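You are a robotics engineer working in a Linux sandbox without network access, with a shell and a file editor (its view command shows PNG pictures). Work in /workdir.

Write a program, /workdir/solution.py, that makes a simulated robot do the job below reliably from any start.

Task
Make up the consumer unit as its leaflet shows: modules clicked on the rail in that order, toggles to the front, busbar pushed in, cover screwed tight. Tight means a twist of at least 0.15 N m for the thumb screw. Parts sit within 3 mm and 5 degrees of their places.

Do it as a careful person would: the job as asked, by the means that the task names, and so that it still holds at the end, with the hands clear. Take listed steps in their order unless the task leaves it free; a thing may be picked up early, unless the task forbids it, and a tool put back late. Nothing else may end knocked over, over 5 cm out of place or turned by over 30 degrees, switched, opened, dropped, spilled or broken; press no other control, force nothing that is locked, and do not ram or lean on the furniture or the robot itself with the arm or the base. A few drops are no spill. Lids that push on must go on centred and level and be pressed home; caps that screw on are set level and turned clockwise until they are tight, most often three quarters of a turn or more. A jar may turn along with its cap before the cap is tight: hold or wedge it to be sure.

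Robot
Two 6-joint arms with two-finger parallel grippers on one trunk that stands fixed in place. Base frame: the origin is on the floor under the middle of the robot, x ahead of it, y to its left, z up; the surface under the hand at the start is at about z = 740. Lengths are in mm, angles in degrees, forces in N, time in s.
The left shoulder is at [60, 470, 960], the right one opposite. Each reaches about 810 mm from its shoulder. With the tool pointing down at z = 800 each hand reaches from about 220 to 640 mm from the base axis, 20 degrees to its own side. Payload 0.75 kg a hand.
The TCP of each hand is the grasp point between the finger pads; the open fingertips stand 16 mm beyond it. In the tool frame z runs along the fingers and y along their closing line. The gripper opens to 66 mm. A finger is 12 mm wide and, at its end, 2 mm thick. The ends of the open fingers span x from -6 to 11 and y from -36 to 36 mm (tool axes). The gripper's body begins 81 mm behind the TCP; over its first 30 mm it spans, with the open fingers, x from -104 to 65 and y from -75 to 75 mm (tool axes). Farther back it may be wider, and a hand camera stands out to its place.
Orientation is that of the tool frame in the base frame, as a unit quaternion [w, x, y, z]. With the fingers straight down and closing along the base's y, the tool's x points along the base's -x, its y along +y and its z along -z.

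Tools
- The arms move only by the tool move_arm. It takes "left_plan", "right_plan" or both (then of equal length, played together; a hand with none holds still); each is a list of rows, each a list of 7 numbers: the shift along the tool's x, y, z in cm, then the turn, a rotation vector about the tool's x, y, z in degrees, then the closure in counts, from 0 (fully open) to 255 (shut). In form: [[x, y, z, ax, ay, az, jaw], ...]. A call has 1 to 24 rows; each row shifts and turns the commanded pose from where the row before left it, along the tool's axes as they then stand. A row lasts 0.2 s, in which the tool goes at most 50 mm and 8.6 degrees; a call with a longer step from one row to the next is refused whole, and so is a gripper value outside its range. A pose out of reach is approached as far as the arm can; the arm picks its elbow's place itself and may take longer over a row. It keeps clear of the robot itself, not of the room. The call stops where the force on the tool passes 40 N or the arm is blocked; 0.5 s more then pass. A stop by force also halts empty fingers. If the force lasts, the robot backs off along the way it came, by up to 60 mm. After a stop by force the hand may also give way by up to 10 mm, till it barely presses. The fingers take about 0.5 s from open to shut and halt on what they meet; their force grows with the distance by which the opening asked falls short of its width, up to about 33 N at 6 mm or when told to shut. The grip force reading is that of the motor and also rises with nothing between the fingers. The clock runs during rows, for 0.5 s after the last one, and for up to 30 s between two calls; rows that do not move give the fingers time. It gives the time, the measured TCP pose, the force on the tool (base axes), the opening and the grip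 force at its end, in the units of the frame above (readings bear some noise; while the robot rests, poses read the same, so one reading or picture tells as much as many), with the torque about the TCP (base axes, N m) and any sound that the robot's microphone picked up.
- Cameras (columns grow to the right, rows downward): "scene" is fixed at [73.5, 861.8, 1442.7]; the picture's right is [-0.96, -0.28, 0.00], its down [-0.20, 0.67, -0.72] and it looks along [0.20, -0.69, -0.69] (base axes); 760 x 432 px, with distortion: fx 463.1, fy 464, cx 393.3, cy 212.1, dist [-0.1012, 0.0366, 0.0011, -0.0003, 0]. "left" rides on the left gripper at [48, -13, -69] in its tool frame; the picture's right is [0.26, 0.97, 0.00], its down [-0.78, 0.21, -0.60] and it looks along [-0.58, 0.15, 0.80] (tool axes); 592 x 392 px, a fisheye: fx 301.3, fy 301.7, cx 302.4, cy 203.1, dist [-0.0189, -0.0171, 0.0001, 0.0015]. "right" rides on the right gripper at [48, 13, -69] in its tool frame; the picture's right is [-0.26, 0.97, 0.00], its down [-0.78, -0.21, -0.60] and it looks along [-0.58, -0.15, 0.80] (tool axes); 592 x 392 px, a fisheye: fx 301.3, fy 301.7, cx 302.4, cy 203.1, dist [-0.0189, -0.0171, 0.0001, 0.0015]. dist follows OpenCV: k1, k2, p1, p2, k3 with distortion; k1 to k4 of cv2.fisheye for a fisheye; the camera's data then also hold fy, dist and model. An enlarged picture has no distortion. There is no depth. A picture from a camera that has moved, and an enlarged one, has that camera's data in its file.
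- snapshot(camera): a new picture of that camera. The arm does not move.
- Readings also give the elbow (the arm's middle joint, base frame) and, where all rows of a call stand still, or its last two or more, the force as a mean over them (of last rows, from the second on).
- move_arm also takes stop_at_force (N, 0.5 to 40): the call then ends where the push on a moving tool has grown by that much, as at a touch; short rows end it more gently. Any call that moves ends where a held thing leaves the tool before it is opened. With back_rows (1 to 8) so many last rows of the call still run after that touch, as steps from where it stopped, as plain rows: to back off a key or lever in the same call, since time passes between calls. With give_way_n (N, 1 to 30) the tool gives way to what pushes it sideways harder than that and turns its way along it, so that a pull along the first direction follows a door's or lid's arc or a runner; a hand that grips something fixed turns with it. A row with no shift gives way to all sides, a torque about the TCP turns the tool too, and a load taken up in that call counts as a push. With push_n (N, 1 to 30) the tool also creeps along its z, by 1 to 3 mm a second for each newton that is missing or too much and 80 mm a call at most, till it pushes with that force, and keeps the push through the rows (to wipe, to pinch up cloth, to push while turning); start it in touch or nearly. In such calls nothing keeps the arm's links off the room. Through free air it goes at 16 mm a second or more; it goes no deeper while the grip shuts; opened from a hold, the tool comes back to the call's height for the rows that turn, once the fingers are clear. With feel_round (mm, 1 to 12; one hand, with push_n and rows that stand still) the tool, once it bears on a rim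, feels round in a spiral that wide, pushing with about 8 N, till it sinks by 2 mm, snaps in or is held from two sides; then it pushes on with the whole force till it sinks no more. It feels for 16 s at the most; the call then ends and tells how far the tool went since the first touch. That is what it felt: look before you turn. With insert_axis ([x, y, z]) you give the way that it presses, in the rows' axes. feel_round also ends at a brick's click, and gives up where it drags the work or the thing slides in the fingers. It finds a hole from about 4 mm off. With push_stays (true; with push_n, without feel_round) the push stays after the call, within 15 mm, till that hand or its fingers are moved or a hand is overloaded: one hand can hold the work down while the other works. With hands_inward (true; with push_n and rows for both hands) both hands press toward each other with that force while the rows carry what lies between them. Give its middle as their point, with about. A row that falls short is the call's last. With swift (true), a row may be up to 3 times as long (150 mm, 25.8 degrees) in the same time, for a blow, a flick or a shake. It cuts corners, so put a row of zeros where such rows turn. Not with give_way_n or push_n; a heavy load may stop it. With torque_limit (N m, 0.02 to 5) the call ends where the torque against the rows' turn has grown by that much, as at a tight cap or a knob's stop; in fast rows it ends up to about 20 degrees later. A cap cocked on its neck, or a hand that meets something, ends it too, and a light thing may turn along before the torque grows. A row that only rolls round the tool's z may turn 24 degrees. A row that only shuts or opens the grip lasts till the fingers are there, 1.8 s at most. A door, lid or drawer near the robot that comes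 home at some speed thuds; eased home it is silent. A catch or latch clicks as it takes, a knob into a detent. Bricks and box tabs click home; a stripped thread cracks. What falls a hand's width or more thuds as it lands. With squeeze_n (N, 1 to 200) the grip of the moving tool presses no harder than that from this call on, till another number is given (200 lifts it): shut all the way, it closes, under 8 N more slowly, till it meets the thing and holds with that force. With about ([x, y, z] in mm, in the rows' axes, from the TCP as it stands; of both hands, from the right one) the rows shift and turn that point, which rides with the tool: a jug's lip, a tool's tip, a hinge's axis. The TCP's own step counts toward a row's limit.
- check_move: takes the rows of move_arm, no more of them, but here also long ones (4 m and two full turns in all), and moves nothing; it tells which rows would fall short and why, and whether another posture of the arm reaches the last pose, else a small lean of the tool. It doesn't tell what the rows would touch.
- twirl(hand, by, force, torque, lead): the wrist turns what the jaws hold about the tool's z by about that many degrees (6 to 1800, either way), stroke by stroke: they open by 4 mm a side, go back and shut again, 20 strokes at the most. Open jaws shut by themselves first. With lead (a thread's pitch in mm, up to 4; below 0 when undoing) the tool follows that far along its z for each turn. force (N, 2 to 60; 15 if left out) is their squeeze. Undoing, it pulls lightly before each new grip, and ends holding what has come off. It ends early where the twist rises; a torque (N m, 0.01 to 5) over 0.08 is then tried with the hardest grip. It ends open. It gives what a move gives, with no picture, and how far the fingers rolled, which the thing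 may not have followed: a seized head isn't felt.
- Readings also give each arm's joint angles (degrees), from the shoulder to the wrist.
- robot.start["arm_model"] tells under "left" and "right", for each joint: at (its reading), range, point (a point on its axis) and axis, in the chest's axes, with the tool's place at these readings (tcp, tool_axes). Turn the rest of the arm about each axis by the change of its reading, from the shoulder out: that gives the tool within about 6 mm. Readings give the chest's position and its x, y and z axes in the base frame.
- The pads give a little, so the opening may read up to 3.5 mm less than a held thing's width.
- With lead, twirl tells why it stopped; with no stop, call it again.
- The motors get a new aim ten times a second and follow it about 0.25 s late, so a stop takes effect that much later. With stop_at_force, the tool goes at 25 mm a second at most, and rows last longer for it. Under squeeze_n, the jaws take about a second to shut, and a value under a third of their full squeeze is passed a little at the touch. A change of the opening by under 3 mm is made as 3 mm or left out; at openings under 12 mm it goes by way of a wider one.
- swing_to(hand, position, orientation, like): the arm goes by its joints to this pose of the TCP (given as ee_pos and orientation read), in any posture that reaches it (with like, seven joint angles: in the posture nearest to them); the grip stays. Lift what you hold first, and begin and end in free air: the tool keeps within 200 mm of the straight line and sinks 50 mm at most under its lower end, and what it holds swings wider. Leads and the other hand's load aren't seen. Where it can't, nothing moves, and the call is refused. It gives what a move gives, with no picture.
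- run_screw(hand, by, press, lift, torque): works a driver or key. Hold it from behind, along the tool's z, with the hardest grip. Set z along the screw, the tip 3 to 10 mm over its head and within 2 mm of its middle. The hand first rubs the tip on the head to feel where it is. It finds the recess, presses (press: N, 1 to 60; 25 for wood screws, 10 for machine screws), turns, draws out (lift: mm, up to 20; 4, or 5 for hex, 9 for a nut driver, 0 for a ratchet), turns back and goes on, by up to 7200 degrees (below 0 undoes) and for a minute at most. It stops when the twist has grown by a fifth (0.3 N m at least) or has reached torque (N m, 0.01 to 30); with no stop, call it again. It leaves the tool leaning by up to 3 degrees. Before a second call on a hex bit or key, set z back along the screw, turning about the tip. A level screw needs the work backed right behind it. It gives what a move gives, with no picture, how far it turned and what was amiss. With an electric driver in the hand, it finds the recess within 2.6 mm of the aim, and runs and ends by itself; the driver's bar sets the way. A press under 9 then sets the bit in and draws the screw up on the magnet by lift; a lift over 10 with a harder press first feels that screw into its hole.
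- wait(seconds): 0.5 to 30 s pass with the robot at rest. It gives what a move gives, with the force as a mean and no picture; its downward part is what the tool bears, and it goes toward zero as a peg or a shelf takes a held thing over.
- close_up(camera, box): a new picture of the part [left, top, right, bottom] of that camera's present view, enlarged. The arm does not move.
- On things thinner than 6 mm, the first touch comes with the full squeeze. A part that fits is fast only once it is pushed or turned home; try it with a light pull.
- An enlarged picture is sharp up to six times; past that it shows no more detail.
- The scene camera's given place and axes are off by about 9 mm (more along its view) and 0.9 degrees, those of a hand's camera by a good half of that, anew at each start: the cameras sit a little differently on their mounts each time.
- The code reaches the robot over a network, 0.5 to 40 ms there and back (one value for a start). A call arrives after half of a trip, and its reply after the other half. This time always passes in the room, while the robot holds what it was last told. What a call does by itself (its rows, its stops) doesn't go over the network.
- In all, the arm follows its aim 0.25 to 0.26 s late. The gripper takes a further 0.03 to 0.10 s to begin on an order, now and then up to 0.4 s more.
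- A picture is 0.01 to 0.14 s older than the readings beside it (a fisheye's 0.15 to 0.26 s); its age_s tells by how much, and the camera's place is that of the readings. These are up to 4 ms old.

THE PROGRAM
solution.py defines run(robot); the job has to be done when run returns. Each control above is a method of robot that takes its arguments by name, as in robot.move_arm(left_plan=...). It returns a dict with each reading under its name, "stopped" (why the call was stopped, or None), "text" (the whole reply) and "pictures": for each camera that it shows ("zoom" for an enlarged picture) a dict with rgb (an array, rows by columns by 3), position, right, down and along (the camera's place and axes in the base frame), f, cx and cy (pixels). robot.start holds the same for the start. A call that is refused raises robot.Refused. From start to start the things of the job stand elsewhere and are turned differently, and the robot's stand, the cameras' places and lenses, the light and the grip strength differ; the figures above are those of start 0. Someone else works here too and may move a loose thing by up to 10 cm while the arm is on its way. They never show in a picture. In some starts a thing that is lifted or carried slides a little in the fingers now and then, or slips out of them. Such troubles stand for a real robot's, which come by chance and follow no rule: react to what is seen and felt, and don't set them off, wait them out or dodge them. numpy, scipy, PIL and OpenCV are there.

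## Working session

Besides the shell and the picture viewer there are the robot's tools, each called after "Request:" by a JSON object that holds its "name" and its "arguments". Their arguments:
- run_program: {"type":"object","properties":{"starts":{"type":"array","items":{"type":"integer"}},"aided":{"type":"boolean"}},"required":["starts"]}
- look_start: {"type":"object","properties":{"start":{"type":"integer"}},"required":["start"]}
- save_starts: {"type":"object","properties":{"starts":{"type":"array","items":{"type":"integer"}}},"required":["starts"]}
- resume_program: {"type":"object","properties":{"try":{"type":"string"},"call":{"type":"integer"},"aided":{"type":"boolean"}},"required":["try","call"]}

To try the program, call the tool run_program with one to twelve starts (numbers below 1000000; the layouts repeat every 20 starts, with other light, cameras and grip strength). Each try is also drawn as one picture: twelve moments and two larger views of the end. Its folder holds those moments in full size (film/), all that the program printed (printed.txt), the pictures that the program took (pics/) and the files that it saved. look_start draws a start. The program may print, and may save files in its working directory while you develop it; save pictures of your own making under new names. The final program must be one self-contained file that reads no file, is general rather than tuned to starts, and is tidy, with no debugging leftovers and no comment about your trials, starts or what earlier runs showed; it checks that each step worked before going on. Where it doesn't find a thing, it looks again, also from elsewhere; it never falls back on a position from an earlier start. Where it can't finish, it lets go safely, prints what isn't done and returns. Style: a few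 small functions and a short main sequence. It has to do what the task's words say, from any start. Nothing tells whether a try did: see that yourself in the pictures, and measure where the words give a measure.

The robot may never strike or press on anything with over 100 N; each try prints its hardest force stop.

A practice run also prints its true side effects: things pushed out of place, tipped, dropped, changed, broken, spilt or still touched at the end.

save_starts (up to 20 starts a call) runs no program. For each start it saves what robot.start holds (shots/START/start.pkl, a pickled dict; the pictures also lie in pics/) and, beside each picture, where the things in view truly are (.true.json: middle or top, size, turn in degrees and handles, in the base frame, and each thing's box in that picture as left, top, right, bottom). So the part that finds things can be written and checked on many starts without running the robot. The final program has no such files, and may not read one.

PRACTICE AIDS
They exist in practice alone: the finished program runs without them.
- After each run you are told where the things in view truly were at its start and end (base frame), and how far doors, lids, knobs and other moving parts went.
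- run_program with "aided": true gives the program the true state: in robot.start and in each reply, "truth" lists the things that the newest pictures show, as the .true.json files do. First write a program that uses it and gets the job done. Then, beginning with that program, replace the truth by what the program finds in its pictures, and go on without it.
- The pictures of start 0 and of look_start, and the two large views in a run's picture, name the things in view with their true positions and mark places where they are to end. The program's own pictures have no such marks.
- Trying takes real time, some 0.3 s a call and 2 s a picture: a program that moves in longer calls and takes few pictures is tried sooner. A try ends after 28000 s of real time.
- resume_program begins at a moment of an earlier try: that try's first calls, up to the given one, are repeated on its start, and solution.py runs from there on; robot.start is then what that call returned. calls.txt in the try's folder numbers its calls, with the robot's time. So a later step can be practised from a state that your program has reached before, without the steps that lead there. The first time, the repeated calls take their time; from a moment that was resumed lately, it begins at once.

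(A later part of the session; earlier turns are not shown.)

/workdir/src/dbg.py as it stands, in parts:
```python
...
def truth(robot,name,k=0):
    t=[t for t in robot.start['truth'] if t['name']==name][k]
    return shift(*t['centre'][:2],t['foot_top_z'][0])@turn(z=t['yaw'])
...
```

Request:
{"name": "run_program", "arguments": {"starts": [21,22,23,26,29,30,31,33,34,38], "aided": true}}

```text
start 21: the program ran to its end; ended at 1240 s after 727 calls; force stops 0; side effects: none; picture: runs/037_start21/film.png
truly, at the start (base frame, mm): consumer unit middle [361.0, 275.0, 779.0], turned -90.0 degrees; comb busbar middle [521.0, 336.0, 756.0], turned -90.0 degrees; unit cover middle [372.0, 560.0, 778.0], turned -90.0 degrees; red main switch middle [465.0, 85.0, 785.0], turned -90.0 degrees; black trip switch middle [311.0, -134.0, 767.0], turned -114.0 degrees; blue breaker middle [465.0, -25.0, 785.0], turned -90.0 degrees; yellow breaker middle [464.0, -120.0, 785.0], turned -90.0 degrees; blue breaker middle [329.0, -75.0, 785.0], turned -90.0 degrees; green breaker middle [465.0, 25.0, 785.0], turned -90.0 degrees; yellow breaker middle [330.0, 95.0, 785.0], turned -90.0 degrees; green breaker middle [330.0, -25.0, 785.0], turned -90.0 degrees; blank module middle [464.0, -75.0, 781.0], turned -90.0 degrees; thumb screw middle [505.0, 199.0, 765.0], turned -90.0 degrees; thumb screw middle [505.0, 146.0, 765.0], turned -90.0 degrees; consumer unit kit board middle [391.0, 275.0, 751.0], turned -90.0 degrees; consumer unit leaflet middle [675.0, 270.0, 873.0], turned -85.0 degrees
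truly, at the end (base frame, mm): consumer unit middle [358.0, 277.0, 779.0], turned -90.0 degrees; comb busbar middle [330.0, 257.0, 786.0], turned -91.0 degrees; unit cover middle [357.0, 277.0, 800.0], turned -90.0 degrees; red main switch middle [374.0, 358.0, 799.0], turned -90.0 degrees; black trip switch middle [374.0, 322.0, 799.0], turned -90.0 degrees; blue breaker middle [373.0, 295.0, 799.0], turned -90.0 degrees; yellow breaker middle [373.0, 277.0, 799.0], turned -90.0 degrees; blue breaker middle [373.0, 259.0, 799.0], turned -90.0 degrees; green breaker middle [373.0, 241.0, 799.0], turned -90.0 degrees; yellow breaker middle [373.0, 223.0, 799.0], turned -90.0 degrees; green breaker middle [373.0, 205.0, 799.0], turned -90.0 degrees; blank module middle [372.0, 187.0, 797.0], turned -90.0 degrees; thumb screw middle [286.0, 192.0, 814.0], turned -134.0 degrees; thumb screw middle [287.0, 362.0, 814.0], turned -120.0 degrees; consumer unit kit board middle [391.0, 275.0, 751.0], turned -90.0 degrees
truly, parts that move: brown mailer right inner wall turns from 90 (shut) to 0 (open) degrees: 0 at the start, 0 to 0 on the way, 0 at the end

start 22: the program ran to its end; ended at 1554 s after 1007 calls; force stops 1, the hardest at 40 N; side effects: none; picture: runs/037_start22/film.png
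truly, at the start (base frame, mm): consumer unit middle [336.0, 180.0, 779.0], turned -89.0 degrees; comb busbar middle [486.0, 211.0, 756.0], turned -89.0 degrees; unit cover middle [343.0, 465.0, 778.0], turned -89.0 degrees; red main switch middle [443.0, -9.0, 785.0], turned -89.0 degrees; black trip switch middle [309.0, -61.0, 785.0], turned -89.0 degrees; blue breaker middle [444.0, -119.0, 785.0], turned -89.0 degrees; yellow breaker middle [445.0, -214.0, 785.0], turned -89.0 degrees; blue breaker middle [310.0, -171.0, 785.0], turned -89.0 degrees; green breaker middle [444.0, -69.0, 785.0], turned -89.0 degrees; yellow breaker middle [308.0, -1.0, 785.0], turned -89.0 degrees; green breaker middle [309.0, -121.0, 785.0], turned -89.0 degrees; blank module middle [445.0, -169.0, 781.0], turned -89.0 degrees; thumb screw middle [482.0, 106.0, 765.0], turned -89.0 degrees; thumb screw middle [482.0, 53.0, 765.0], turned -89.0 degrees; consumer unit leaflet middle [679.0, 245.0, 873.0], turned -96.0 degrees; consumer unit kit board middle [366.0, 180.0, 751.0], turned -89.0 degrees
truly, at the end (base frame, mm): consumer unit middle [339.0, 181.0, 779.0], turned -89.0 degrees; comb busbar middle [311.0, 162.0, 786.0], turned -89.0 degrees; unit cover middle [340.0, 181.0, 800.0], turned -89.0 degrees; red main switch middle [352.0, 262.0, 799.0], turned -89.0 degrees; black trip switch middle [353.0, 226.0, 799.0], turned -89.0 degrees; blue breaker middle [354.0, 199.0, 799.0], turned -88.0 degrees; yellow breaker middle [354.0, 181.0, 799.0], turned -89.0 degrees; blue breaker middle [354.0, 163.0, 799.0], turned -88.0 degrees; green breaker middle [355.0, 145.0, 799.0], turned -89.0 degrees; yellow breaker middle [355.0, 127.0, 799.0], turned -89.0 degrees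; green breaker middle [355.0, 109.0, 801.0], turned -90.0 degrees; blank module middle [355.0, 91.0, 795.0], turned -89.0 degrees; thumb screw middle [482.0, 106.0, 765.0], turned -89.0 degrees; thumb screw middle [486.0, 490.0, 761.0], turned -74.0 degrees; consumer unit kit board middle [366.0, 180.0, 751.0], turned -89.0 degrees; consumer unit leaflet middle [679.0, 245.0, 873.0], turned -96.0 degrees
truly, parts that move: brown mailer right inner wall turns from 90 (shut) to 0 (open) degrees: 0 at the start, 0 to 0 on the way, 0 at the end
Trouble: the left arm was stopped: stopped in row 2 (left hand): the force on the tool passed its limit at 40 N (the readings are from after the stop); the commanded pose is now the measured one.
Trouble: the screw did not catch in its post.
Trouble: the screw did not catch in its post.
Trouble: the screw did not catch in its post.
Trouble: the screw did not catch in its post.
Trouble: the screw did not catch in its post.
Trouble: the screw did not catch in its post.
NOT DONE stand the right screw there was too much trouble

start 23: the program ran to its end; ended at 1504 s after 1071 calls; force stops 1, the hardest at 40 N; side effects: none; picture: runs/037_start23/film.png
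truly, at the start (base frame, mm): consumer unit middle [333.0, 316.0, 779.0], turned -90.0 degrees; comb busbar middle [463.0, 350.0, 756.0], turned -90.0 degrees; unit cover middle [322.0, 604.0, 778.0], turned -90.0 degrees; red main switch middle [420.0, 129.0, 785.0], turned -90.0 degrees; black trip switch middle [285.0, 79.0, 785.0], turned -90.0 degrees; blue breaker middle [420.0, 19.0, 785.0], turned -90.0 degrees; yellow breaker middle [421.0, -76.0, 785.0], turned -90.0 degrees; blue breaker middle [285.0, -31.0, 785.0], turned -90.0 degrees; green breaker middle [420.0, 69.0, 785.0], turned -90.0 degrees; yellow breaker middle [285.0, 139.0, 785.0], turned -90.0 degrees; green breaker middle [285.0, 19.0, 785.0], turned -90.0 degrees; blank module middle [420.0, -31.0, 781.0], turned -90.0 degrees; thumb screw middle [459.0, 245.0, 765.0], turned -90.0 degrees; thumb screw middle [459.0, 192.0, 765.0], turned -90.0 degrees; consumer unit kit board middle [344.0, 319.0, 751.0], turned -90.0 degrees; consumer unit leaflet middle [622.0, 383.0, 873.0], turned -89.0 degrees
truly, at the end (base frame, mm): consumer unit middle [331.0, 319.0, 779.0], turned -90.0 degrees; comb busbar middle [303.0, 302.0, 786.0], turned -90.0 degrees; unit cover middle [331.0, 318.0, 800.0], turned -90.0 degrees; red main switch middle [346.0, 400.0, 799.0], turned -90.0 degrees; black trip switch middle [346.0, 364.0, 799.0], turned -90.0 degrees; blue breaker middle [346.0, 337.0, 799.0], turned -90.0 degrees; yellow breaker middle [346.0, 319.0, 799.0], turned -90.0 degrees; blue breaker middle [346.0, 301.0, 799.0], turned -90.0 degrees; green breaker middle [346.0, 283.0, 799.0], turned -90.0 degrees; yellow breaker middle [346.0, 265.0, 799.0], turned -90.0 degrees; green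 breaker middle [346.0, 247.0, 799.0], turned -90.0 degrees; blank module middle [346.0, 229.0, 795.0], turned -90.0 degrees; thumb screw middle [354.0, -2.0, 763.0], turned -138.0 degrees; thumb screw middle [259.0, 233.0, 819.0], turned 171.0 degrees; consumer unit kit board middle [344.0, 319.0, 751.0], turned -90.0 degrees
Trouble: the screw did not catch in its post.
Trouble: the screw did not catch in its post.
Trouble: the screw did not catch in its post.
Trouble: the screw did not catch in its post.
Trouble: the screw did not catch in its post.
Trouble: the screw did not catch in its post.
Trouble: the screw did not catch in its post.
Trouble: the screw did not catch in its post.
Trouble: the left arm was stopped: stopped in row 8 (left hand): the force on the tool passed its limit at 40 N (the readings are from after the stop); the commanded pose is now the measured one.
NOT DONE stand the left screw there was too much trouble

start 26: the program ran to its end; ended at 1388 s after 819 calls; force stops 0; side effects: none; picture: runs/037_start26/film.png
truly, at the start (base frame, mm): consumer unit middle [298.0, 120.0, 779.0], turned -90.0 degrees; comb busbar middle [448.0, 150.0, 756.0], turned -90.0 degrees; unit cover middle [308.0, 405.0, 778.0], turned -90.0 degrees; red main switch middle [317.0, -286.0, 767.0], turned -65.0 degrees; black trip switch middle [268.0, -120.0, 785.0], turned -90.0 degrees; blue breaker middle [403.0, -180.0, 785.0], turned -90.0 degrees; yellow breaker middle [403.0, -275.0, 785.0], turned -90.0 degrees; blue breaker middle [268.0, -230.0, 785.0], turned -90.0 degrees; green breaker middle [403.0, -130.0, 785.0], turned -90.0 degrees; yellow breaker middle [268.0, -60.0, 785.0], turned -90.0 degrees; green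 breaker middle [268.0, -180.0, 785.0], turned -90.0 degrees; blank module middle [403.0, -230.0, 781.0], turned -90.0 degrees; thumb screw middle [443.0, 45.0, 765.0], turned -90.0 degrees; thumb screw middle [443.0, -8.0, 765.0], turned -90.0 degrees; consumer unit kit board middle [328.0, 120.0, 751.0], turned -90.0 degrees; consumer unit leaflet middle [640.0, 36.0, 873.0], turned -84.0 degrees
truly, at the end (base frame, mm): consumer unit middle [297.0, 123.0, 779.0], turned -91.0 degrees; comb busbar middle [268.0, 104.0, 786.0], turned -91.0 degrees; unit cover middle [298.0, 121.0, 801.0], turned -90.0 degrees; red main switch middle [313.0, 203.0, 799.0], turned -91.0 degrees; black trip switch middle [312.0, 167.0, 799.0], turned -91.0 degrees; blue breaker middle [312.0, 140.0, 799.0], turned -91.0 degrees; yellow breaker middle [312.0, 122.0, 799.0], turned -91.0 degrees; blue breaker middle [312.0, 104.0, 799.0], turned -91.0 degrees; green breaker middle [311.0, 86.0, 799.0], turned -91.0 degrees; yellow breaker middle [311.0, 69.0, 801.0], turned -91.0 degrees; green breaker middle [311.0, 50.0, 799.0], turned -91.0 degrees; blank module middle [310.0, 33.0, 799.0], turned -91.0 degrees; thumb screw middle [443.0, 45.0, 765.0], turned -90.0 degrees; thumb screw middle [220.0, 43.0, 821.0], turned -95.0 degrees; consumer unit kit board middle [328.0, 120.0, 751.0], turned -90.0 degrees; consumer unit leaflet middle [640.0, 36.0, 873.0], turned -84.0 degrees
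truly, parts that move: brown mailer right inner wall turns from 90 (shut) to 0 (open) degrees: 0 at the start, 0 to 0 on the way, 0 at the end
Trouble: the screw did not catch in its post.
Trouble: the screw did not catch in its post.
Trouble: the screw part is not where it was.
Trouble: the screw part is not where it was.
Trouble: the screw part is not where it was.
Trouble: the screw part is not where it was.
Trouble: the screw part is not where it was.
Trouble: the screw part is not where it was.
Trouble: the screw part is not where it was.
NOT DONE start the right screw there was too much trouble

start 29: the program ran to its end; ended at 1550 s after 964 calls; force stops 1, the hardest at 40 N; side effects: none; picture: runs/037_start29/film.png
truly, at the start (base frame, mm): consumer unit middle [398.0, 268.0, 779.0], turned -92.0 degrees; comb busbar middle [529.0, 301.0, 756.0], turned -83.0 degrees; unit cover middle [419.0, 553.0, 778.0], turned -92.0 degrees; red main switch middle [569.0, -60.0, 766.0], turned -2.0 degrees; black trip switch middle [513.0, 73.0, 785.0], turned -92.0 degrees; blue breaker middle [491.0, -36.0, 785.0], turned -92.0 degrees; yellow breaker middle [487.0, -131.0, 785.0], turned -92.0 degrees; blue breaker middle [354.0, -80.0, 785.0], turned -92.0 degrees; green breaker middle [493.0, 14.0, 785.0], turned -92.0 degrees; yellow breaker middle [361.0, 89.0, 785.0], turned -92.0 degrees; green breaker middle [356.0, -30.0, 785.0], turned -92.0 degrees; blank module middle [489.0, -86.0, 781.0], turned -92.0 degrees; thumb screw middle [540.0, 188.0, 765.0], turned -92.0 degrees; thumb screw middle [538.0, 135.0, 765.0], turned -92.0 degrees; consumer unit kit board middle [428.0, 267.0, 751.0], turned -92.0 degrees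; consumer unit leaflet middle [742.0, 269.0, 873.0], turned -90.0 degrees
truly, at the end (base frame, mm): consumer unit middle [399.0, 272.0, 779.0], turned -93.0 degrees; comb busbar middle [369.0, 255.0, 786.0], turned -94.0 degrees; unit cover middle [400.0, 274.0, 800.0], turned -93.0 degrees; red main switch middle [418.0, 352.0, 799.0], turned -93.0 degrees; black trip switch middle [416.0, 316.0, 799.0], turned -93.0 degrees; blue breaker middle [413.0, 253.0, 799.0], turned -93.0 degrees; yellow breaker middle [414.0, 271.0, 801.0], turned -93.0 degrees; blue breaker middle [415.0, 289.0, 799.0], turned -93.0 degrees; green breaker middle [412.0, 236.0, 799.0], turned -93.0 degrees; yellow breaker middle [411.0, 217.0, 801.0], turned -93.0 degrees; green breaker middle [410.0, 199.0, 799.0], turned -93.0 degrees; blank module middle [409.0, 181.0, 795.0], turned -93.0 degrees; thumb screw middle [540.0, 188.0, 765.0], turned -92.0 degrees; thumb screw middle [401.0, -189.0, 754.0], turned -128.0 degrees; consumer unit kit board middle [428.0, 267.0, 751.0], turned -92.0 degrees
Trouble: a place is out of the right arm's reach.
Trouble: a place is out of the right arm's reach.
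Trouble: a place is out of the right arm's reach.
Trouble: a place is out of the right arm's reach.
Trouble: the right arm was stopped: stopped in row 4 (right hand): the force on the tool passed its limit at 40 N (the readings are from after the stop); the commanded pose is now the measured one.
Trouble: the screw did not catch in its post.
Trouble: the screw did not catch in its post.
Trouble: the screw did not catch in its post.
Trouble: the screw did not catch in its post.
Trouble: the screw did not catch in its post.
Trouble: a place is out of the left arm's reach.
Trouble: the unit part is not where it was.
NOT DONE stand the right screw there was too much trouble

start 30: the program ran to its end; ended at 1902 s after 1001 calls; force stops 0; side effects: ways cover is still touched; picture: runs/037_start30/film.png
truly, at the start (base frame, mm): consumer unit middle [334.0, 139.0, 779.0], turned -90.0 degrees; comb busbar middle [484.0, 194.0, 756.0], turned -68.0 degrees; unit cover middle [346.0, 424.0, 778.0], turned -90.0 degrees; red main switch middle [438.0, -51.0, 785.0], turned -90.0 degrees; black trip switch middle [286.0, -273.0, 767.0], turned -102.0 degrees; blue breaker middle [438.0, -161.0, 785.0], turned -90.0 degrees; yellow breaker middle [438.0, -256.0, 785.0], turned -90.0 degrees; blue breaker middle [303.0, -211.0, 785.0], turned -90.0 degrees; green breaker middle [438.0, -111.0, 785.0], turned -90.0 degrees; yellow breaker middle [303.0, -41.0, 785.0], turned -90.0 degrees; green breaker middle [303.0, -161.0, 785.0], turned -90.0 degrees; blank module middle [438.0, -211.0, 781.0], turned -90.0 degrees; thumb screw middle [479.0, 63.0, 765.0], turned -90.0 degrees; thumb screw middle [479.0, 10.0, 765.0], turned -90.0 degrees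; consumer unit kit board middle [364.0, 139.0, 751.0], turned -90.0 degrees; consumer unit leaflet middle [655.0, 140.0, 873.0], turned -92.0 degrees
truly, at the end (base frame, mm): consumer unit middle [336.0, 140.0, 779.0], turned -90.0 degrees; comb busbar middle [306.0, 122.0, 786.0], turned -91.0 degrees; unit cover middle [336.0, 140.0, 827.0], turned -90.0 degrees; red main switch middle [351.0, 221.0, 799.0], turned -90.0 degrees; black trip switch middle [351.0, 185.0, 801.0], turned -91.0 degrees; blue breaker middle [351.0, 158.0, 799.0], turned -90.0 degrees; yellow breaker middle [351.0, 140.0, 799.0], turned -90.0 degrees; blue breaker middle [350.0, 122.0, 799.0], turned -90.0 degrees; green breaker middle [350.0, 104.0, 799.0], turned -90.0 degrees; yellow breaker middle [350.0, 86.0, 799.0], turned -90.0 degrees; green breaker middle [350.0, 68.0, 799.0], turned -90.0 degrees; blank module middle [348.0, 50.0, 796.0], turned -90.0 degrees; thumb screw middle [479.0, 64.0, 765.0], turned -90.0 degrees; thumb screw middle [479.0, 11.0, 765.0], turned -90.0 degrees; consumer unit kit board middle [365.0, 139.0, 751.0], turned -90.0 degrees; consumer unit leaflet middle [655.0, 140.0, 873.0], turned -92.0 degrees
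truly, parts that move: brown mailer right inner wall turns from 90 (shut) to 0 (open) degrees: 0 at the start, 0 to 0 on the way, 0 at the end
Trouble: the left arm was stopped: stopped in row 6 (left hand): the held thing left the tool; the commanded pose is now the measured one.
Trouble: the left arm was stopped: stopped in row 5 (left hand): the held thing left the tool; the commanded pose is now the measured one.
Trouble: the yellow part could not be brought into the left hand.
Trouble: the yellow part could not be brought into the left hand.
Trouble: a place is out of the right arm's reach.
Trouble: the fingers missed the busbar part.
Trouble: the busbar part is not where it was.
CAP put the cover on

start 31: the program ran to its end; ended at 1288 s after 776 calls; force stops 0; side effects: none; picture: runs/037_start31/film.png
truly, at the start (base frame, mm): consumer unit middle [304.0, 169.0, 779.0], turned -90.0 degrees; comb busbar middle [441.0, 221.0, 756.0], turned 88.0 degrees; unit cover middle [347.0, 469.0, 778.0], turned -90.0 degrees; red main switch middle [408.0, -21.0, 785.0], turned -90.0 degrees; black trip switch middle [272.0, -70.0, 785.0], turned -90.0 degrees; blue breaker middle [407.0, -131.0, 785.0], turned -90.0 degrees; yellow breaker middle [407.0, -226.0, 785.0], turned -90.0 degrees; blue breaker middle [272.0, -180.0, 785.0], turned -90.0 degrees; green breaker middle [407.0, -81.0, 785.0], turned -90.0 degrees; yellow breaker middle [273.0, -10.0, 785.0], turned -90.0 degrees; green breaker middle [272.0, -130.0, 785.0], turned -90.0 degrees; blank module middle [407.0, -181.0, 781.0], turned -90.0 degrees; thumb screw middle [448.0, 94.0, 765.0], turned -90.0 degrees; thumb screw middle [448.0, 41.0, 765.0], turned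 -90.0 degrees; consumer unit kit board middle [334.0, 169.0, 751.0], turned -90.0 degrees; consumer unit leaflet middle [623.0, 286.0, 873.0], turned -91.0 degrees
truly, at the end (base frame, mm): consumer unit middle [304.0, 171.0, 779.0], turned -90.0 degrees; comb busbar middle [276.0, 153.0, 786.0], turned -90.0 degrees; unit cover middle [305.0, 169.0, 801.0], turned -90.0 degrees; red main switch middle [320.0, 252.0, 799.0], turned -90.0 degrees; black trip switch middle [320.0, 216.0, 799.0], turned -90.0 degrees; blue breaker middle [319.0, 189.0, 799.0], turned -90.0 degrees; yellow breaker middle [319.0, 171.0, 799.0], turned -90.0 degrees; blue breaker middle [319.0, 153.0, 799.0], turned -90.0 degrees; green breaker middle [319.0, 135.0, 799.0], turned -90.0 degrees; yellow breaker middle [319.0, 117.0, 801.0], turned -90.0 degrees; green breaker middle [319.0, 99.0, 799.0], turned -90.0 degrees; blank module middle [319.0, 81.0, 799.0], turned -90.0 degrees; thumb screw middle [281.0, 261.0, 824.0], turned 26.0 degrees; thumb screw middle [232.0, 86.0, 819.0], turned 171.0 degrees; consumer unit kit board middle [334.0, 170.0, 751.0], turned -90.0 degrees; consumer unit leaflet middle [623.0, 286.0, 873.0], turned -91.0 degrees
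truly, parts that move: brown mailer right inner wall turns from 90 (shut) to 0 (open) degrees: 0 at the start, 0 to 0 on the way, 0 at the end
Trouble: the screw did not catch in its post.
Trouble: the screw part is not where it was.
Trouble: the screw part is not where it was.
Trouble: the screw part is not where it was.
Trouble: the screw part is not where it was.
Trouble: the screw part is not where it was.
Trouble: the screw part is not where it was.
Trouble: the screw part is not where it was.
NOT DONE tighten the left screw there was too much trouble

start 33: the program ran to its end; ended at 1593 s after 948 calls; force stops 2, the hardest at 40 N; side effects: none; picture: runs/037_start33/film.png
truly, at the start (base frame, mm): consumer unit middle [303.0, 269.0, 779.0], turned -92.0 degrees; comb busbar middle [454.0, 294.0, 756.0], turned -92.0 degrees; unit cover middle [353.0, 550.0, 778.0], turned 76.0 degrees; red main switch middle [297.0, -160.0, 765.0], turned -92.0 degrees; black trip switch middle [266.0, 30.0, 785.0], turned -92.0 degrees; blue breaker middle [399.0, -35.0, 785.0], turned -92.0 degrees; yellow breaker middle [396.0, -130.0, 785.0], turned -92.0 degrees; blue breaker middle [262.0, -80.0, 785.0], turned -92.0 degrees; green breaker middle [400.0, 15.0, 785.0], turned -92.0 degrees; yellow breaker middle [267.0, 90.0, 785.0], turned -92.0 degrees; green breaker middle [264.0, -30.0, 785.0], turned -92.0 degrees; blank module middle [397.0, -85.0, 781.0], turned -92.0 degrees; thumb screw middle [446.0, 189.0, 765.0], turned -92.0 degrees; thumb screw middle [444.0, 136.0, 765.0], turned -92.0 degrees; consumer unit leaflet middle [628.0, 268.0, 873.0], turned -93.0 degrees; consumer unit kit board middle [333.0, 268.0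, 751.0], turned -92.0 degrees
truly, at the end (base frame, mm): consumer unit middle [302.0, 273.0, 779.0], turned -93.0 degrees; comb busbar middle [272.0, 256.0, 786.0], turned -94.0 degrees; unit cover middle [301.0, 273.0, 800.0], turned -94.0 degrees; red main switch middle [321.0, 353.0, 799.0], turned -93.0 degrees; black trip switch middle [319.0, 317.0, 799.0], turned -93.0 degrees; blue breaker middle [318.0, 290.0, 799.0], turned -93.0 degrees; yellow breaker middle [317.0, 272.0, 799.0], turned -93.0 degrees; blue breaker middle [316.0, 254.0, 799.0], turned -93.0 degrees; green breaker middle [314.0, 236.0, 799.0], turned -93.0 degrees; yellow breaker middle [313.0, 218.0, 799.0], turned -93.0 degrees; green breaker middle [312.0, 200.0, 799.0], turned -93.0 degrees; blank module middle [311.0, 182.0, 797.0], turned -93.0 degrees; thumb screw middle [235.0, 362.0, 814.0], turned -106.0 degrees; thumb screw middle [225.0, 192.0, 814.0], turned -147.0 degrees; consumer unit kit board middle [334.0, 268.0, 751.0], turned -92.0 degrees; consumer unit leaflet middle [628.0, 268.0, 873.0], turned -93.0 degrees
truly, parts that move: brown mailer right inner wall turns from 90 (shut) to 0 (open) degrees: 0 at the start, 0 to 0 on the way, 0 at the end
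Trouble: the busbar did not go in.
Trouble: no way to grip the busbar part was found.
Trouble: no way to grip the busbar part was found.
Trouble: no way to grip the busbar part was found.
Trouble: the left arm was stopped: stopped in row 8 (left hand): the force on the tool passed its limit at 40 N (the readings are from after the stop); the commanded pose is now the measured one.
Trouble: the left arm was stopped: stopped in row 5 (left hand): the force on the tool passed its limit at 40 N (the readings are from after the stop); the commanded pose is now the measured one.
Trouble: the left arm was stopped: stopped in row 3 (left hand): the arm was blocked; the commanded pose is now the measured one.
Trouble: the screw did not catch in its post.

start 34: the program ran to its end; ended at 1776 s after 965 calls; force stops 1, the hardest at 40 N; side effects: none; picture: runs/037_start34/film.png
truly, at the start (base frame, mm): consumer unit middle [356.0, 166.0, 779.0], turned -89.0 degrees; comb busbar middle [505.0, 199.0, 756.0], turned -89.0 degrees; unit cover middle [360.0, 451.0, 778.0], turned -89.0 degrees; red main switch middle [465.0, -22.0, 785.0], turned -89.0 degrees; black trip switch middle [331.0, -75.0, 785.0], turned -89.0 degrees; blue breaker middle [467.0, -132.0, 785.0], turned -89.0 degrees; yellow breaker middle [469.0, -227.0, 785.0], turned -89.0 degrees; blue breaker middle [333.0, -185.0, 785.0], turned -89.0 degrees; green breaker middle [466.0, -82.0, 785.0], turned -89.0 degrees; yellow breaker middle [330.0, -15.0, 785.0], turned -89.0 degrees; green breaker middle [332.0, -135.0, 785.0], turned -89.0 degrees; blank module middle [468.0, -182.0, 781.0], turned -89.0 degrees; thumb screw middle [502.0, 94.0, 765.0], turned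 -89.0 degrees; thumb screw middle [504.0, 9.0, 760.0], turned 170.0 degrees; consumer unit kit board middle [386.0, 166.0, 751.0], turned -89.0 degrees; consumer unit leaflet middle [699.0, 82.0, 873.0], turned -91.0 degrees
truly, at the end (base frame, mm): consumer unit middle [356.0, 167.0, 779.0], turned -89.0 degrees; comb busbar middle [328.0, 147.0, 786.0], turned -89.0 degrees; unit cover middle [356.0, 167.0, 800.0], turned -89.0 degrees; red main switch middle [370.0, 248.0, 799.0], turned -89.0 degrees; black trip switch middle [370.0, 212.0, 799.0], turned -89.0 degrees; blue breaker middle [371.0, 185.0, 799.0], turned -89.0 degrees; yellow breaker middle [371.0, 168.0, 799.0], turned -89.0 degrees; blue breaker middle [371.0, 149.0, 799.0], turned -89.0 degrees; green breaker middle [372.0, 131.0, 799.0], turned -89.0 degrees; yellow breaker middle [372.0, 114.0, 799.0], turned -89.0 degrees; green breaker middle [372.0, 95.0, 801.0], turned -89.0 degrees; blank module middle [373.0, 77.0, 795.0], turned -89.0 degrees; thumb screw middle [286.0, 81.0, 819.0], turned 111.0 degrees; thumb screw middle [236.0, 236.0, 763.0], turned -4.0 degrees; consumer unit kit board middle [386.0, 167.0, 751.0], turned -89.0 degrees; consumer unit leaflet middle [699.0, 82.0, 873.0], turned -91.0 degrees
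truly, parts that move: brown mailer right inner wall turns from 90 (shut) to 0 (open) degrees: 0 at the start, 0 to 0 on the way, 0 at the end
Trouble: the left arm was stopped: stopped in row 9 (left hand): the held thing left the tool; the commanded pose is now the measured one.
Trouble: the right arm was stopped: stopped in row 5 (right hand): the held thing left the tool; the commanded pose is now the measured one.
Trouble: the left arm was stopped: stopped in row 8 (left hand): the held thing left the tool; the commanded pose is now the measured one.
Trouble: the fingers missed the busbar part.
Trouble: the left arm was stopped: stopped in row 2 (left hand): the force on the tool passed its limit at 40 N (the readings are from after the stop); the commanded pose is now the measured one.
Trouble: the busbar part is not where it was.
Trouble: the screw did not catch in its post.
Trouble: the fingers missed the screw part.
Trouble: the unit part is not where it was.
Trouble: the screw part is not where it was.
Trouble: the screw part is not where it was.
Trouble: the screw part is not where it was.
Trouble: the screw part is not where it was.
Trouble: the screw part is not where it was.
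Trouble: the screw part is not where it was.
NOT DONE tighten the left screw there was too much trouble

start 38: the program ran to its end; ended at 1696 s after 686 calls; force stops 0; side effects: none; picture: runs/037_start38/film.png
truly, at the start (base frame, mm): consumer unit middle [337.0, 132.0, 779.0], turned -91.0 degrees; comb busbar middle [486.0, 185.0, 756.0], turned 69.0 degrees; unit cover middle [352.0, 417.0, 778.0], turned -91.0 degrees; red main switch middle [440.0, -60.0, 785.0], turned -91.0 degrees; black trip switch middle [304.0, -108.0, 785.0], turned -91.0 degrees; blue breaker middle [438.0, -170.0, 785.0], turned -91.0 degrees; yellow breaker middle [437.0, -264.0, 785.0], turned -91.0 degrees; blue breaker middle [302.0, -218.0, 785.0], turned -91.0 degrees; green breaker middle [439.0, -120.0, 785.0], turned -91.0 degrees; yellow breaker middle [305.0, -48.0, 785.0], turned -91.0 degrees; green breaker middle [303.0, -168.0, 785.0], turned -91.0 degrees; blank module middle [437.0, -220.0, 781.0], turned -91.0 degrees; thumb screw middle [481.0, 55.0, 765.0], turned -91.0 degrees; thumb screw middle [481.0, 2.0, 765.0], turned -91.0 degrees; consumer unit kit board middle [367.0, 132.0, 751.0], turned -91.0 degrees; consumer unit leaflet middle [674.0, 169.0, 873.0], turned -85.0 degrees
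truly, at the end (base frame, mm): consumer unit middle [337.0, 133.0, 779.0], turned -91.0 degrees; comb busbar middle [485.0, 185.0, 756.0], turned 69.0 degrees; unit cover middle [351.0, 417.0, 778.0], turned -91.0 degrees; red main switch middle [353.0, 214.0, 799.0], turned -91.0 degrees; black trip switch middle [353.0, 178.0, 801.0], turned -91.0 degrees; blue breaker middle [352.0, 151.0, 799.0], turned -91.0 degrees; yellow breaker middle [432.0, -244.0, 782.0], turned -91.0 degrees; blue breaker middle [352.0, 115.0, 799.0], turned -91.0 degrees; green breaker middle [352.0, 97.0, 799.0], turned -91.0 degrees; yellow breaker middle [352.0, 133.0, 799.0], turned -91.0 degrees; green breaker middle [303.0, -167.0, 785.0], turned -91.0 degrees; blank module middle [438.0, -210.0, 782.0], turned -91.0 degrees; thumb screw middle [481.0, 55.0, 765.0], turned -91.0 degrees; thumb screw middle [481.0, 2.0, 765.0], turned -91.0 degrees; consumer unit kit board middle [367.0, 132.0, 751.0], turned -91.0 degrees; consumer unit leaflet middle [674.0, 169.0, 873.0], turned -85.0 degrees
truly, parts that move: brown mailer right inner wall turns from 90 (shut) to 0 (open) degrees: 0 at the start, 0 to 0 on the way, 0 at the end
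Trouble: the right arm was stopped: stopped in row 6 (right hand): the held thing left the tool; the commanded pose is now the measured one.
Trouble: no yellow part was found.
Trouble: no yellow part was found.
Trouble: no yellow part was found.
Trouble: no yellow part was found.
Trouble: no yellow part was found.
Trouble: no yellow part was found.
Trouble: no yellow part was found.
NOT DONE click the yellow module on there was too much trouble
```

```bash
cd /workdir; python3 - <<'EOF'
import json
for s in 21,22,23,26,29,30,31,33,34,38:
    L=[json.loads(l) for l in open(f'runs/037_start{s}/truth.log')]
    print(s,len(L))
    last={}
    for n,k,tr in L[-30:]:
        for t in tr:
            if ('breaker' in t['name'] or 'switch' in t['name'] or 'blank' in t['name']) and t['foot_top_z'][0]>755: last[(t['name'],round(t['centre'][1]/9))]=t
    for t in last.values():
        if t['tilt'] or abs(t['foot_top_z'][0]-763)>0.5: print('  ',t)
print(L[-1][2][0])
EOF
sed -n '/STEP 9/,/STEP 10/p' runs/037_start26/dev.log | cut -c1-170
```

```text
21 128
   {'name': 'blank module', 'centre': [372.0, 187.0, 797.0], 'size': [17.0, 82.0, 64.0], 'yaw': -90.0, 'tilt': 0, 'foot_top_z': [765.0, 829.0]}
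22 212
   {'name': 'green breaker', 'centre': [355.0, 109.0, 801.0], 'size': [17.0, 82.0, 73.0], 'yaw': -90.0, 'tilt': 0, 'foot_top_z': [764.0, 837.0]}
23 248
26 186
   {'name': 'yellow breaker', 'centre': [311.0, 69.0, 801.0], 'size': [17.0, 82.0, 73.0], 'yaw': -91.0, 'tilt': 0, 'foot_top_z': [764.0, 837.0]}
   {'name': 'blank module', 'centre': [310.0, 33.0, 799.0], 'size': [17.0, 82.0, 64.0], 'yaw': -91.0, 'tilt': 1, 'foot_top_z': [767.0, 831.0]}
29 204
   {'name': 'yellow breaker', 'centre': [414.0, 271.0, 801.0], 'size': [17.0, 82.0, 73.0], 'yaw': -93.0, 'tilt': 0, 'foot_top_z': [764.0, 837.0]}
   {'name': 'yellow breaker', 'centre': [411.0, 217.0, 801.0], 'size': [17.0, 82.0, 73.0], 'yaw': -93.0, 'tilt': 0, 'foot_top_z': [764.0, 837.0]}
30 200
   {'name': 'black trip switch', 'centre': [351.0, 185.0, 801.0], 'size': [35.0, 82.0, 73.0], 'yaw': -91.0, 'tilt': 0, 'foot_top_z': [764.0, 837.0]}
   {'name': 'blank module', 'centre': [348.0, 50.0, 796.0], 'size': [17.0, 82.0, 64.0], 'yaw': -90.0, 'tilt': 5, 'foot_top_z': [761.0, 832.0]}
31 182
   {'name': 'yellow breaker', 'centre': [319.0, 117.0, 801.0], 'size': [17.0, 82.0, 73.0], 'yaw': -90.0, 'tilt': 0, 'foot_top_z': [764.0, 837.0]}
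   {'name': 'blank module', 'centre': [319.0, 81.0, 799.0], 'size': [17.0, 82.0, 64.0], 'yaw': -90.0, 'tilt': 1, 'foot_top_z': [767.0, 831.0]}
33 181
   {'name': 'blank module', 'centre': [311.0, 182.0, 797.0], 'size': [17.0, 82.0, 64.0], 'yaw': -93.0, 'tilt': 0, 'foot_top_z': [765.0, 829.0]}
34 235
   {'name': 'green breaker', 'centre': [372.0, 95.0, 801.0], 'size': [17.0, 82.0, 73.0], 'yaw': -89.0, 'tilt': 0, 'foot_top_z': [764.0, 837.0]}
38 235
   {'name': 'black trip switch', 'centre': [353.0, 178.0, 801.0], 'size': [35.0, 82.0, 73.0], 'yaw': -91.0, 'tilt': 0, 'foot_top_z': [764.0, 837.0]}
{'name': 'consumer unit', 'centre': [337.0, 133.0, 779.0], 'size': [250.0, 190.0, 60.0], 'yaw': -91.0, 'tilt': 0, 'foot_top_z': [749.0, 809.0]}
STEP 9 click the blank module on
TAKE blank right [ 410.93 -225.93  747.98    0.     -0.    -89.42] tool z [ 0.  0. -1.] (44.8, 62, 0, True) t 789.7
  refind blank 0.74 [-2.62  1.37  0.43  0.5   0.24  0.08] 85
  settled [-0.02  0.11  0.43 -0.09 -0.03  0.04]
  held blank 0.92 [-1.12  0.16  0.26  0.09  0.76  0.09] w 43.8 86
  grip vs plan [ 1.48  0.27  0.26 -0.09  0.83  0.09]
 put down [ 200.  -123.     0.7   -0.     0.   -90. ] 10.583390523233621
 bear 3 [0 0 0] [ 0.8   0.19  0.31 -0.2  -0.22 -0.23] [0.8, 1.0, 13.9]  821.4
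TAKE blank left [ 210.15  -80.82  747.98   -0.      0.   -179.19] tool z [-0. -0. -1.] (44.8, 62, 0, True) t 826.1
  refind blank 0.80 [-3.95 -1.31 -0.48 -0.13  0.4  -0.2 ] 87
  settled [ 2.05 -0.4   1.89  0.01  0.14  0.  ]
  held blank 0.82 [ 0.42  0.31 -1.43 -0.13  0.1  -0.23] w 43.8 88
  grip vs plan [-1.35  0.16 -0.02  0.13  0.18 -0.23]
  held blank 0.90 [-0.21  0.06  1.33 -0.08 -0.53  0.06] w 43.8 89
  refind unit 0.92 [-0.11  0.51 -1.22  0.06  0.12 -0.03] 90
 off [ 7.59 -0.73 89.87 -0.16  0.51 -0.36]
  held blank 0.87 [-0.02 -0.05 -0.19 -0.02 -0.08 -0.06] w 43.8 91
  refind unit 0.86 [ 0.13 -0.34  0.88 -0.16 -0.1   0.07] 92
 off [ 6.31  0.78 30.73 -0.19  0.12 -0.06]
  held blank 0.86 [ 0.06  0.02  0.16 -0.01  0.11  0.01] w 43.8 93
  refind unit 0.80 [ 0.03  0.3  -0.17  0.13 -0.03 -0.03] 94
 off [-0.45  1.02 13.78 -0.04 -0.64  0.01]
 bear 3 [-1.5  2.2  2. ] [-3.02  1.41  3.07 -0.19  0.33  0.34] [-2.7, -0.9, 14.6]  868.1
 bear 3 [-2.5 -8.   2. ] [-2.84 -0.47  3.04  0.4   0.03  0.39] [12.8, -18.9, -2.3] pop 870.3
 bear 3 [-1.5  0.   2. ] [-2.78 -0.67  2.5  -0.04  0.43  0.2 ] [-12.3, 17.0, 8.2] popsnap 871.2
CHECKPOINT 10 call 465
STEP 10 push the busbar in
```

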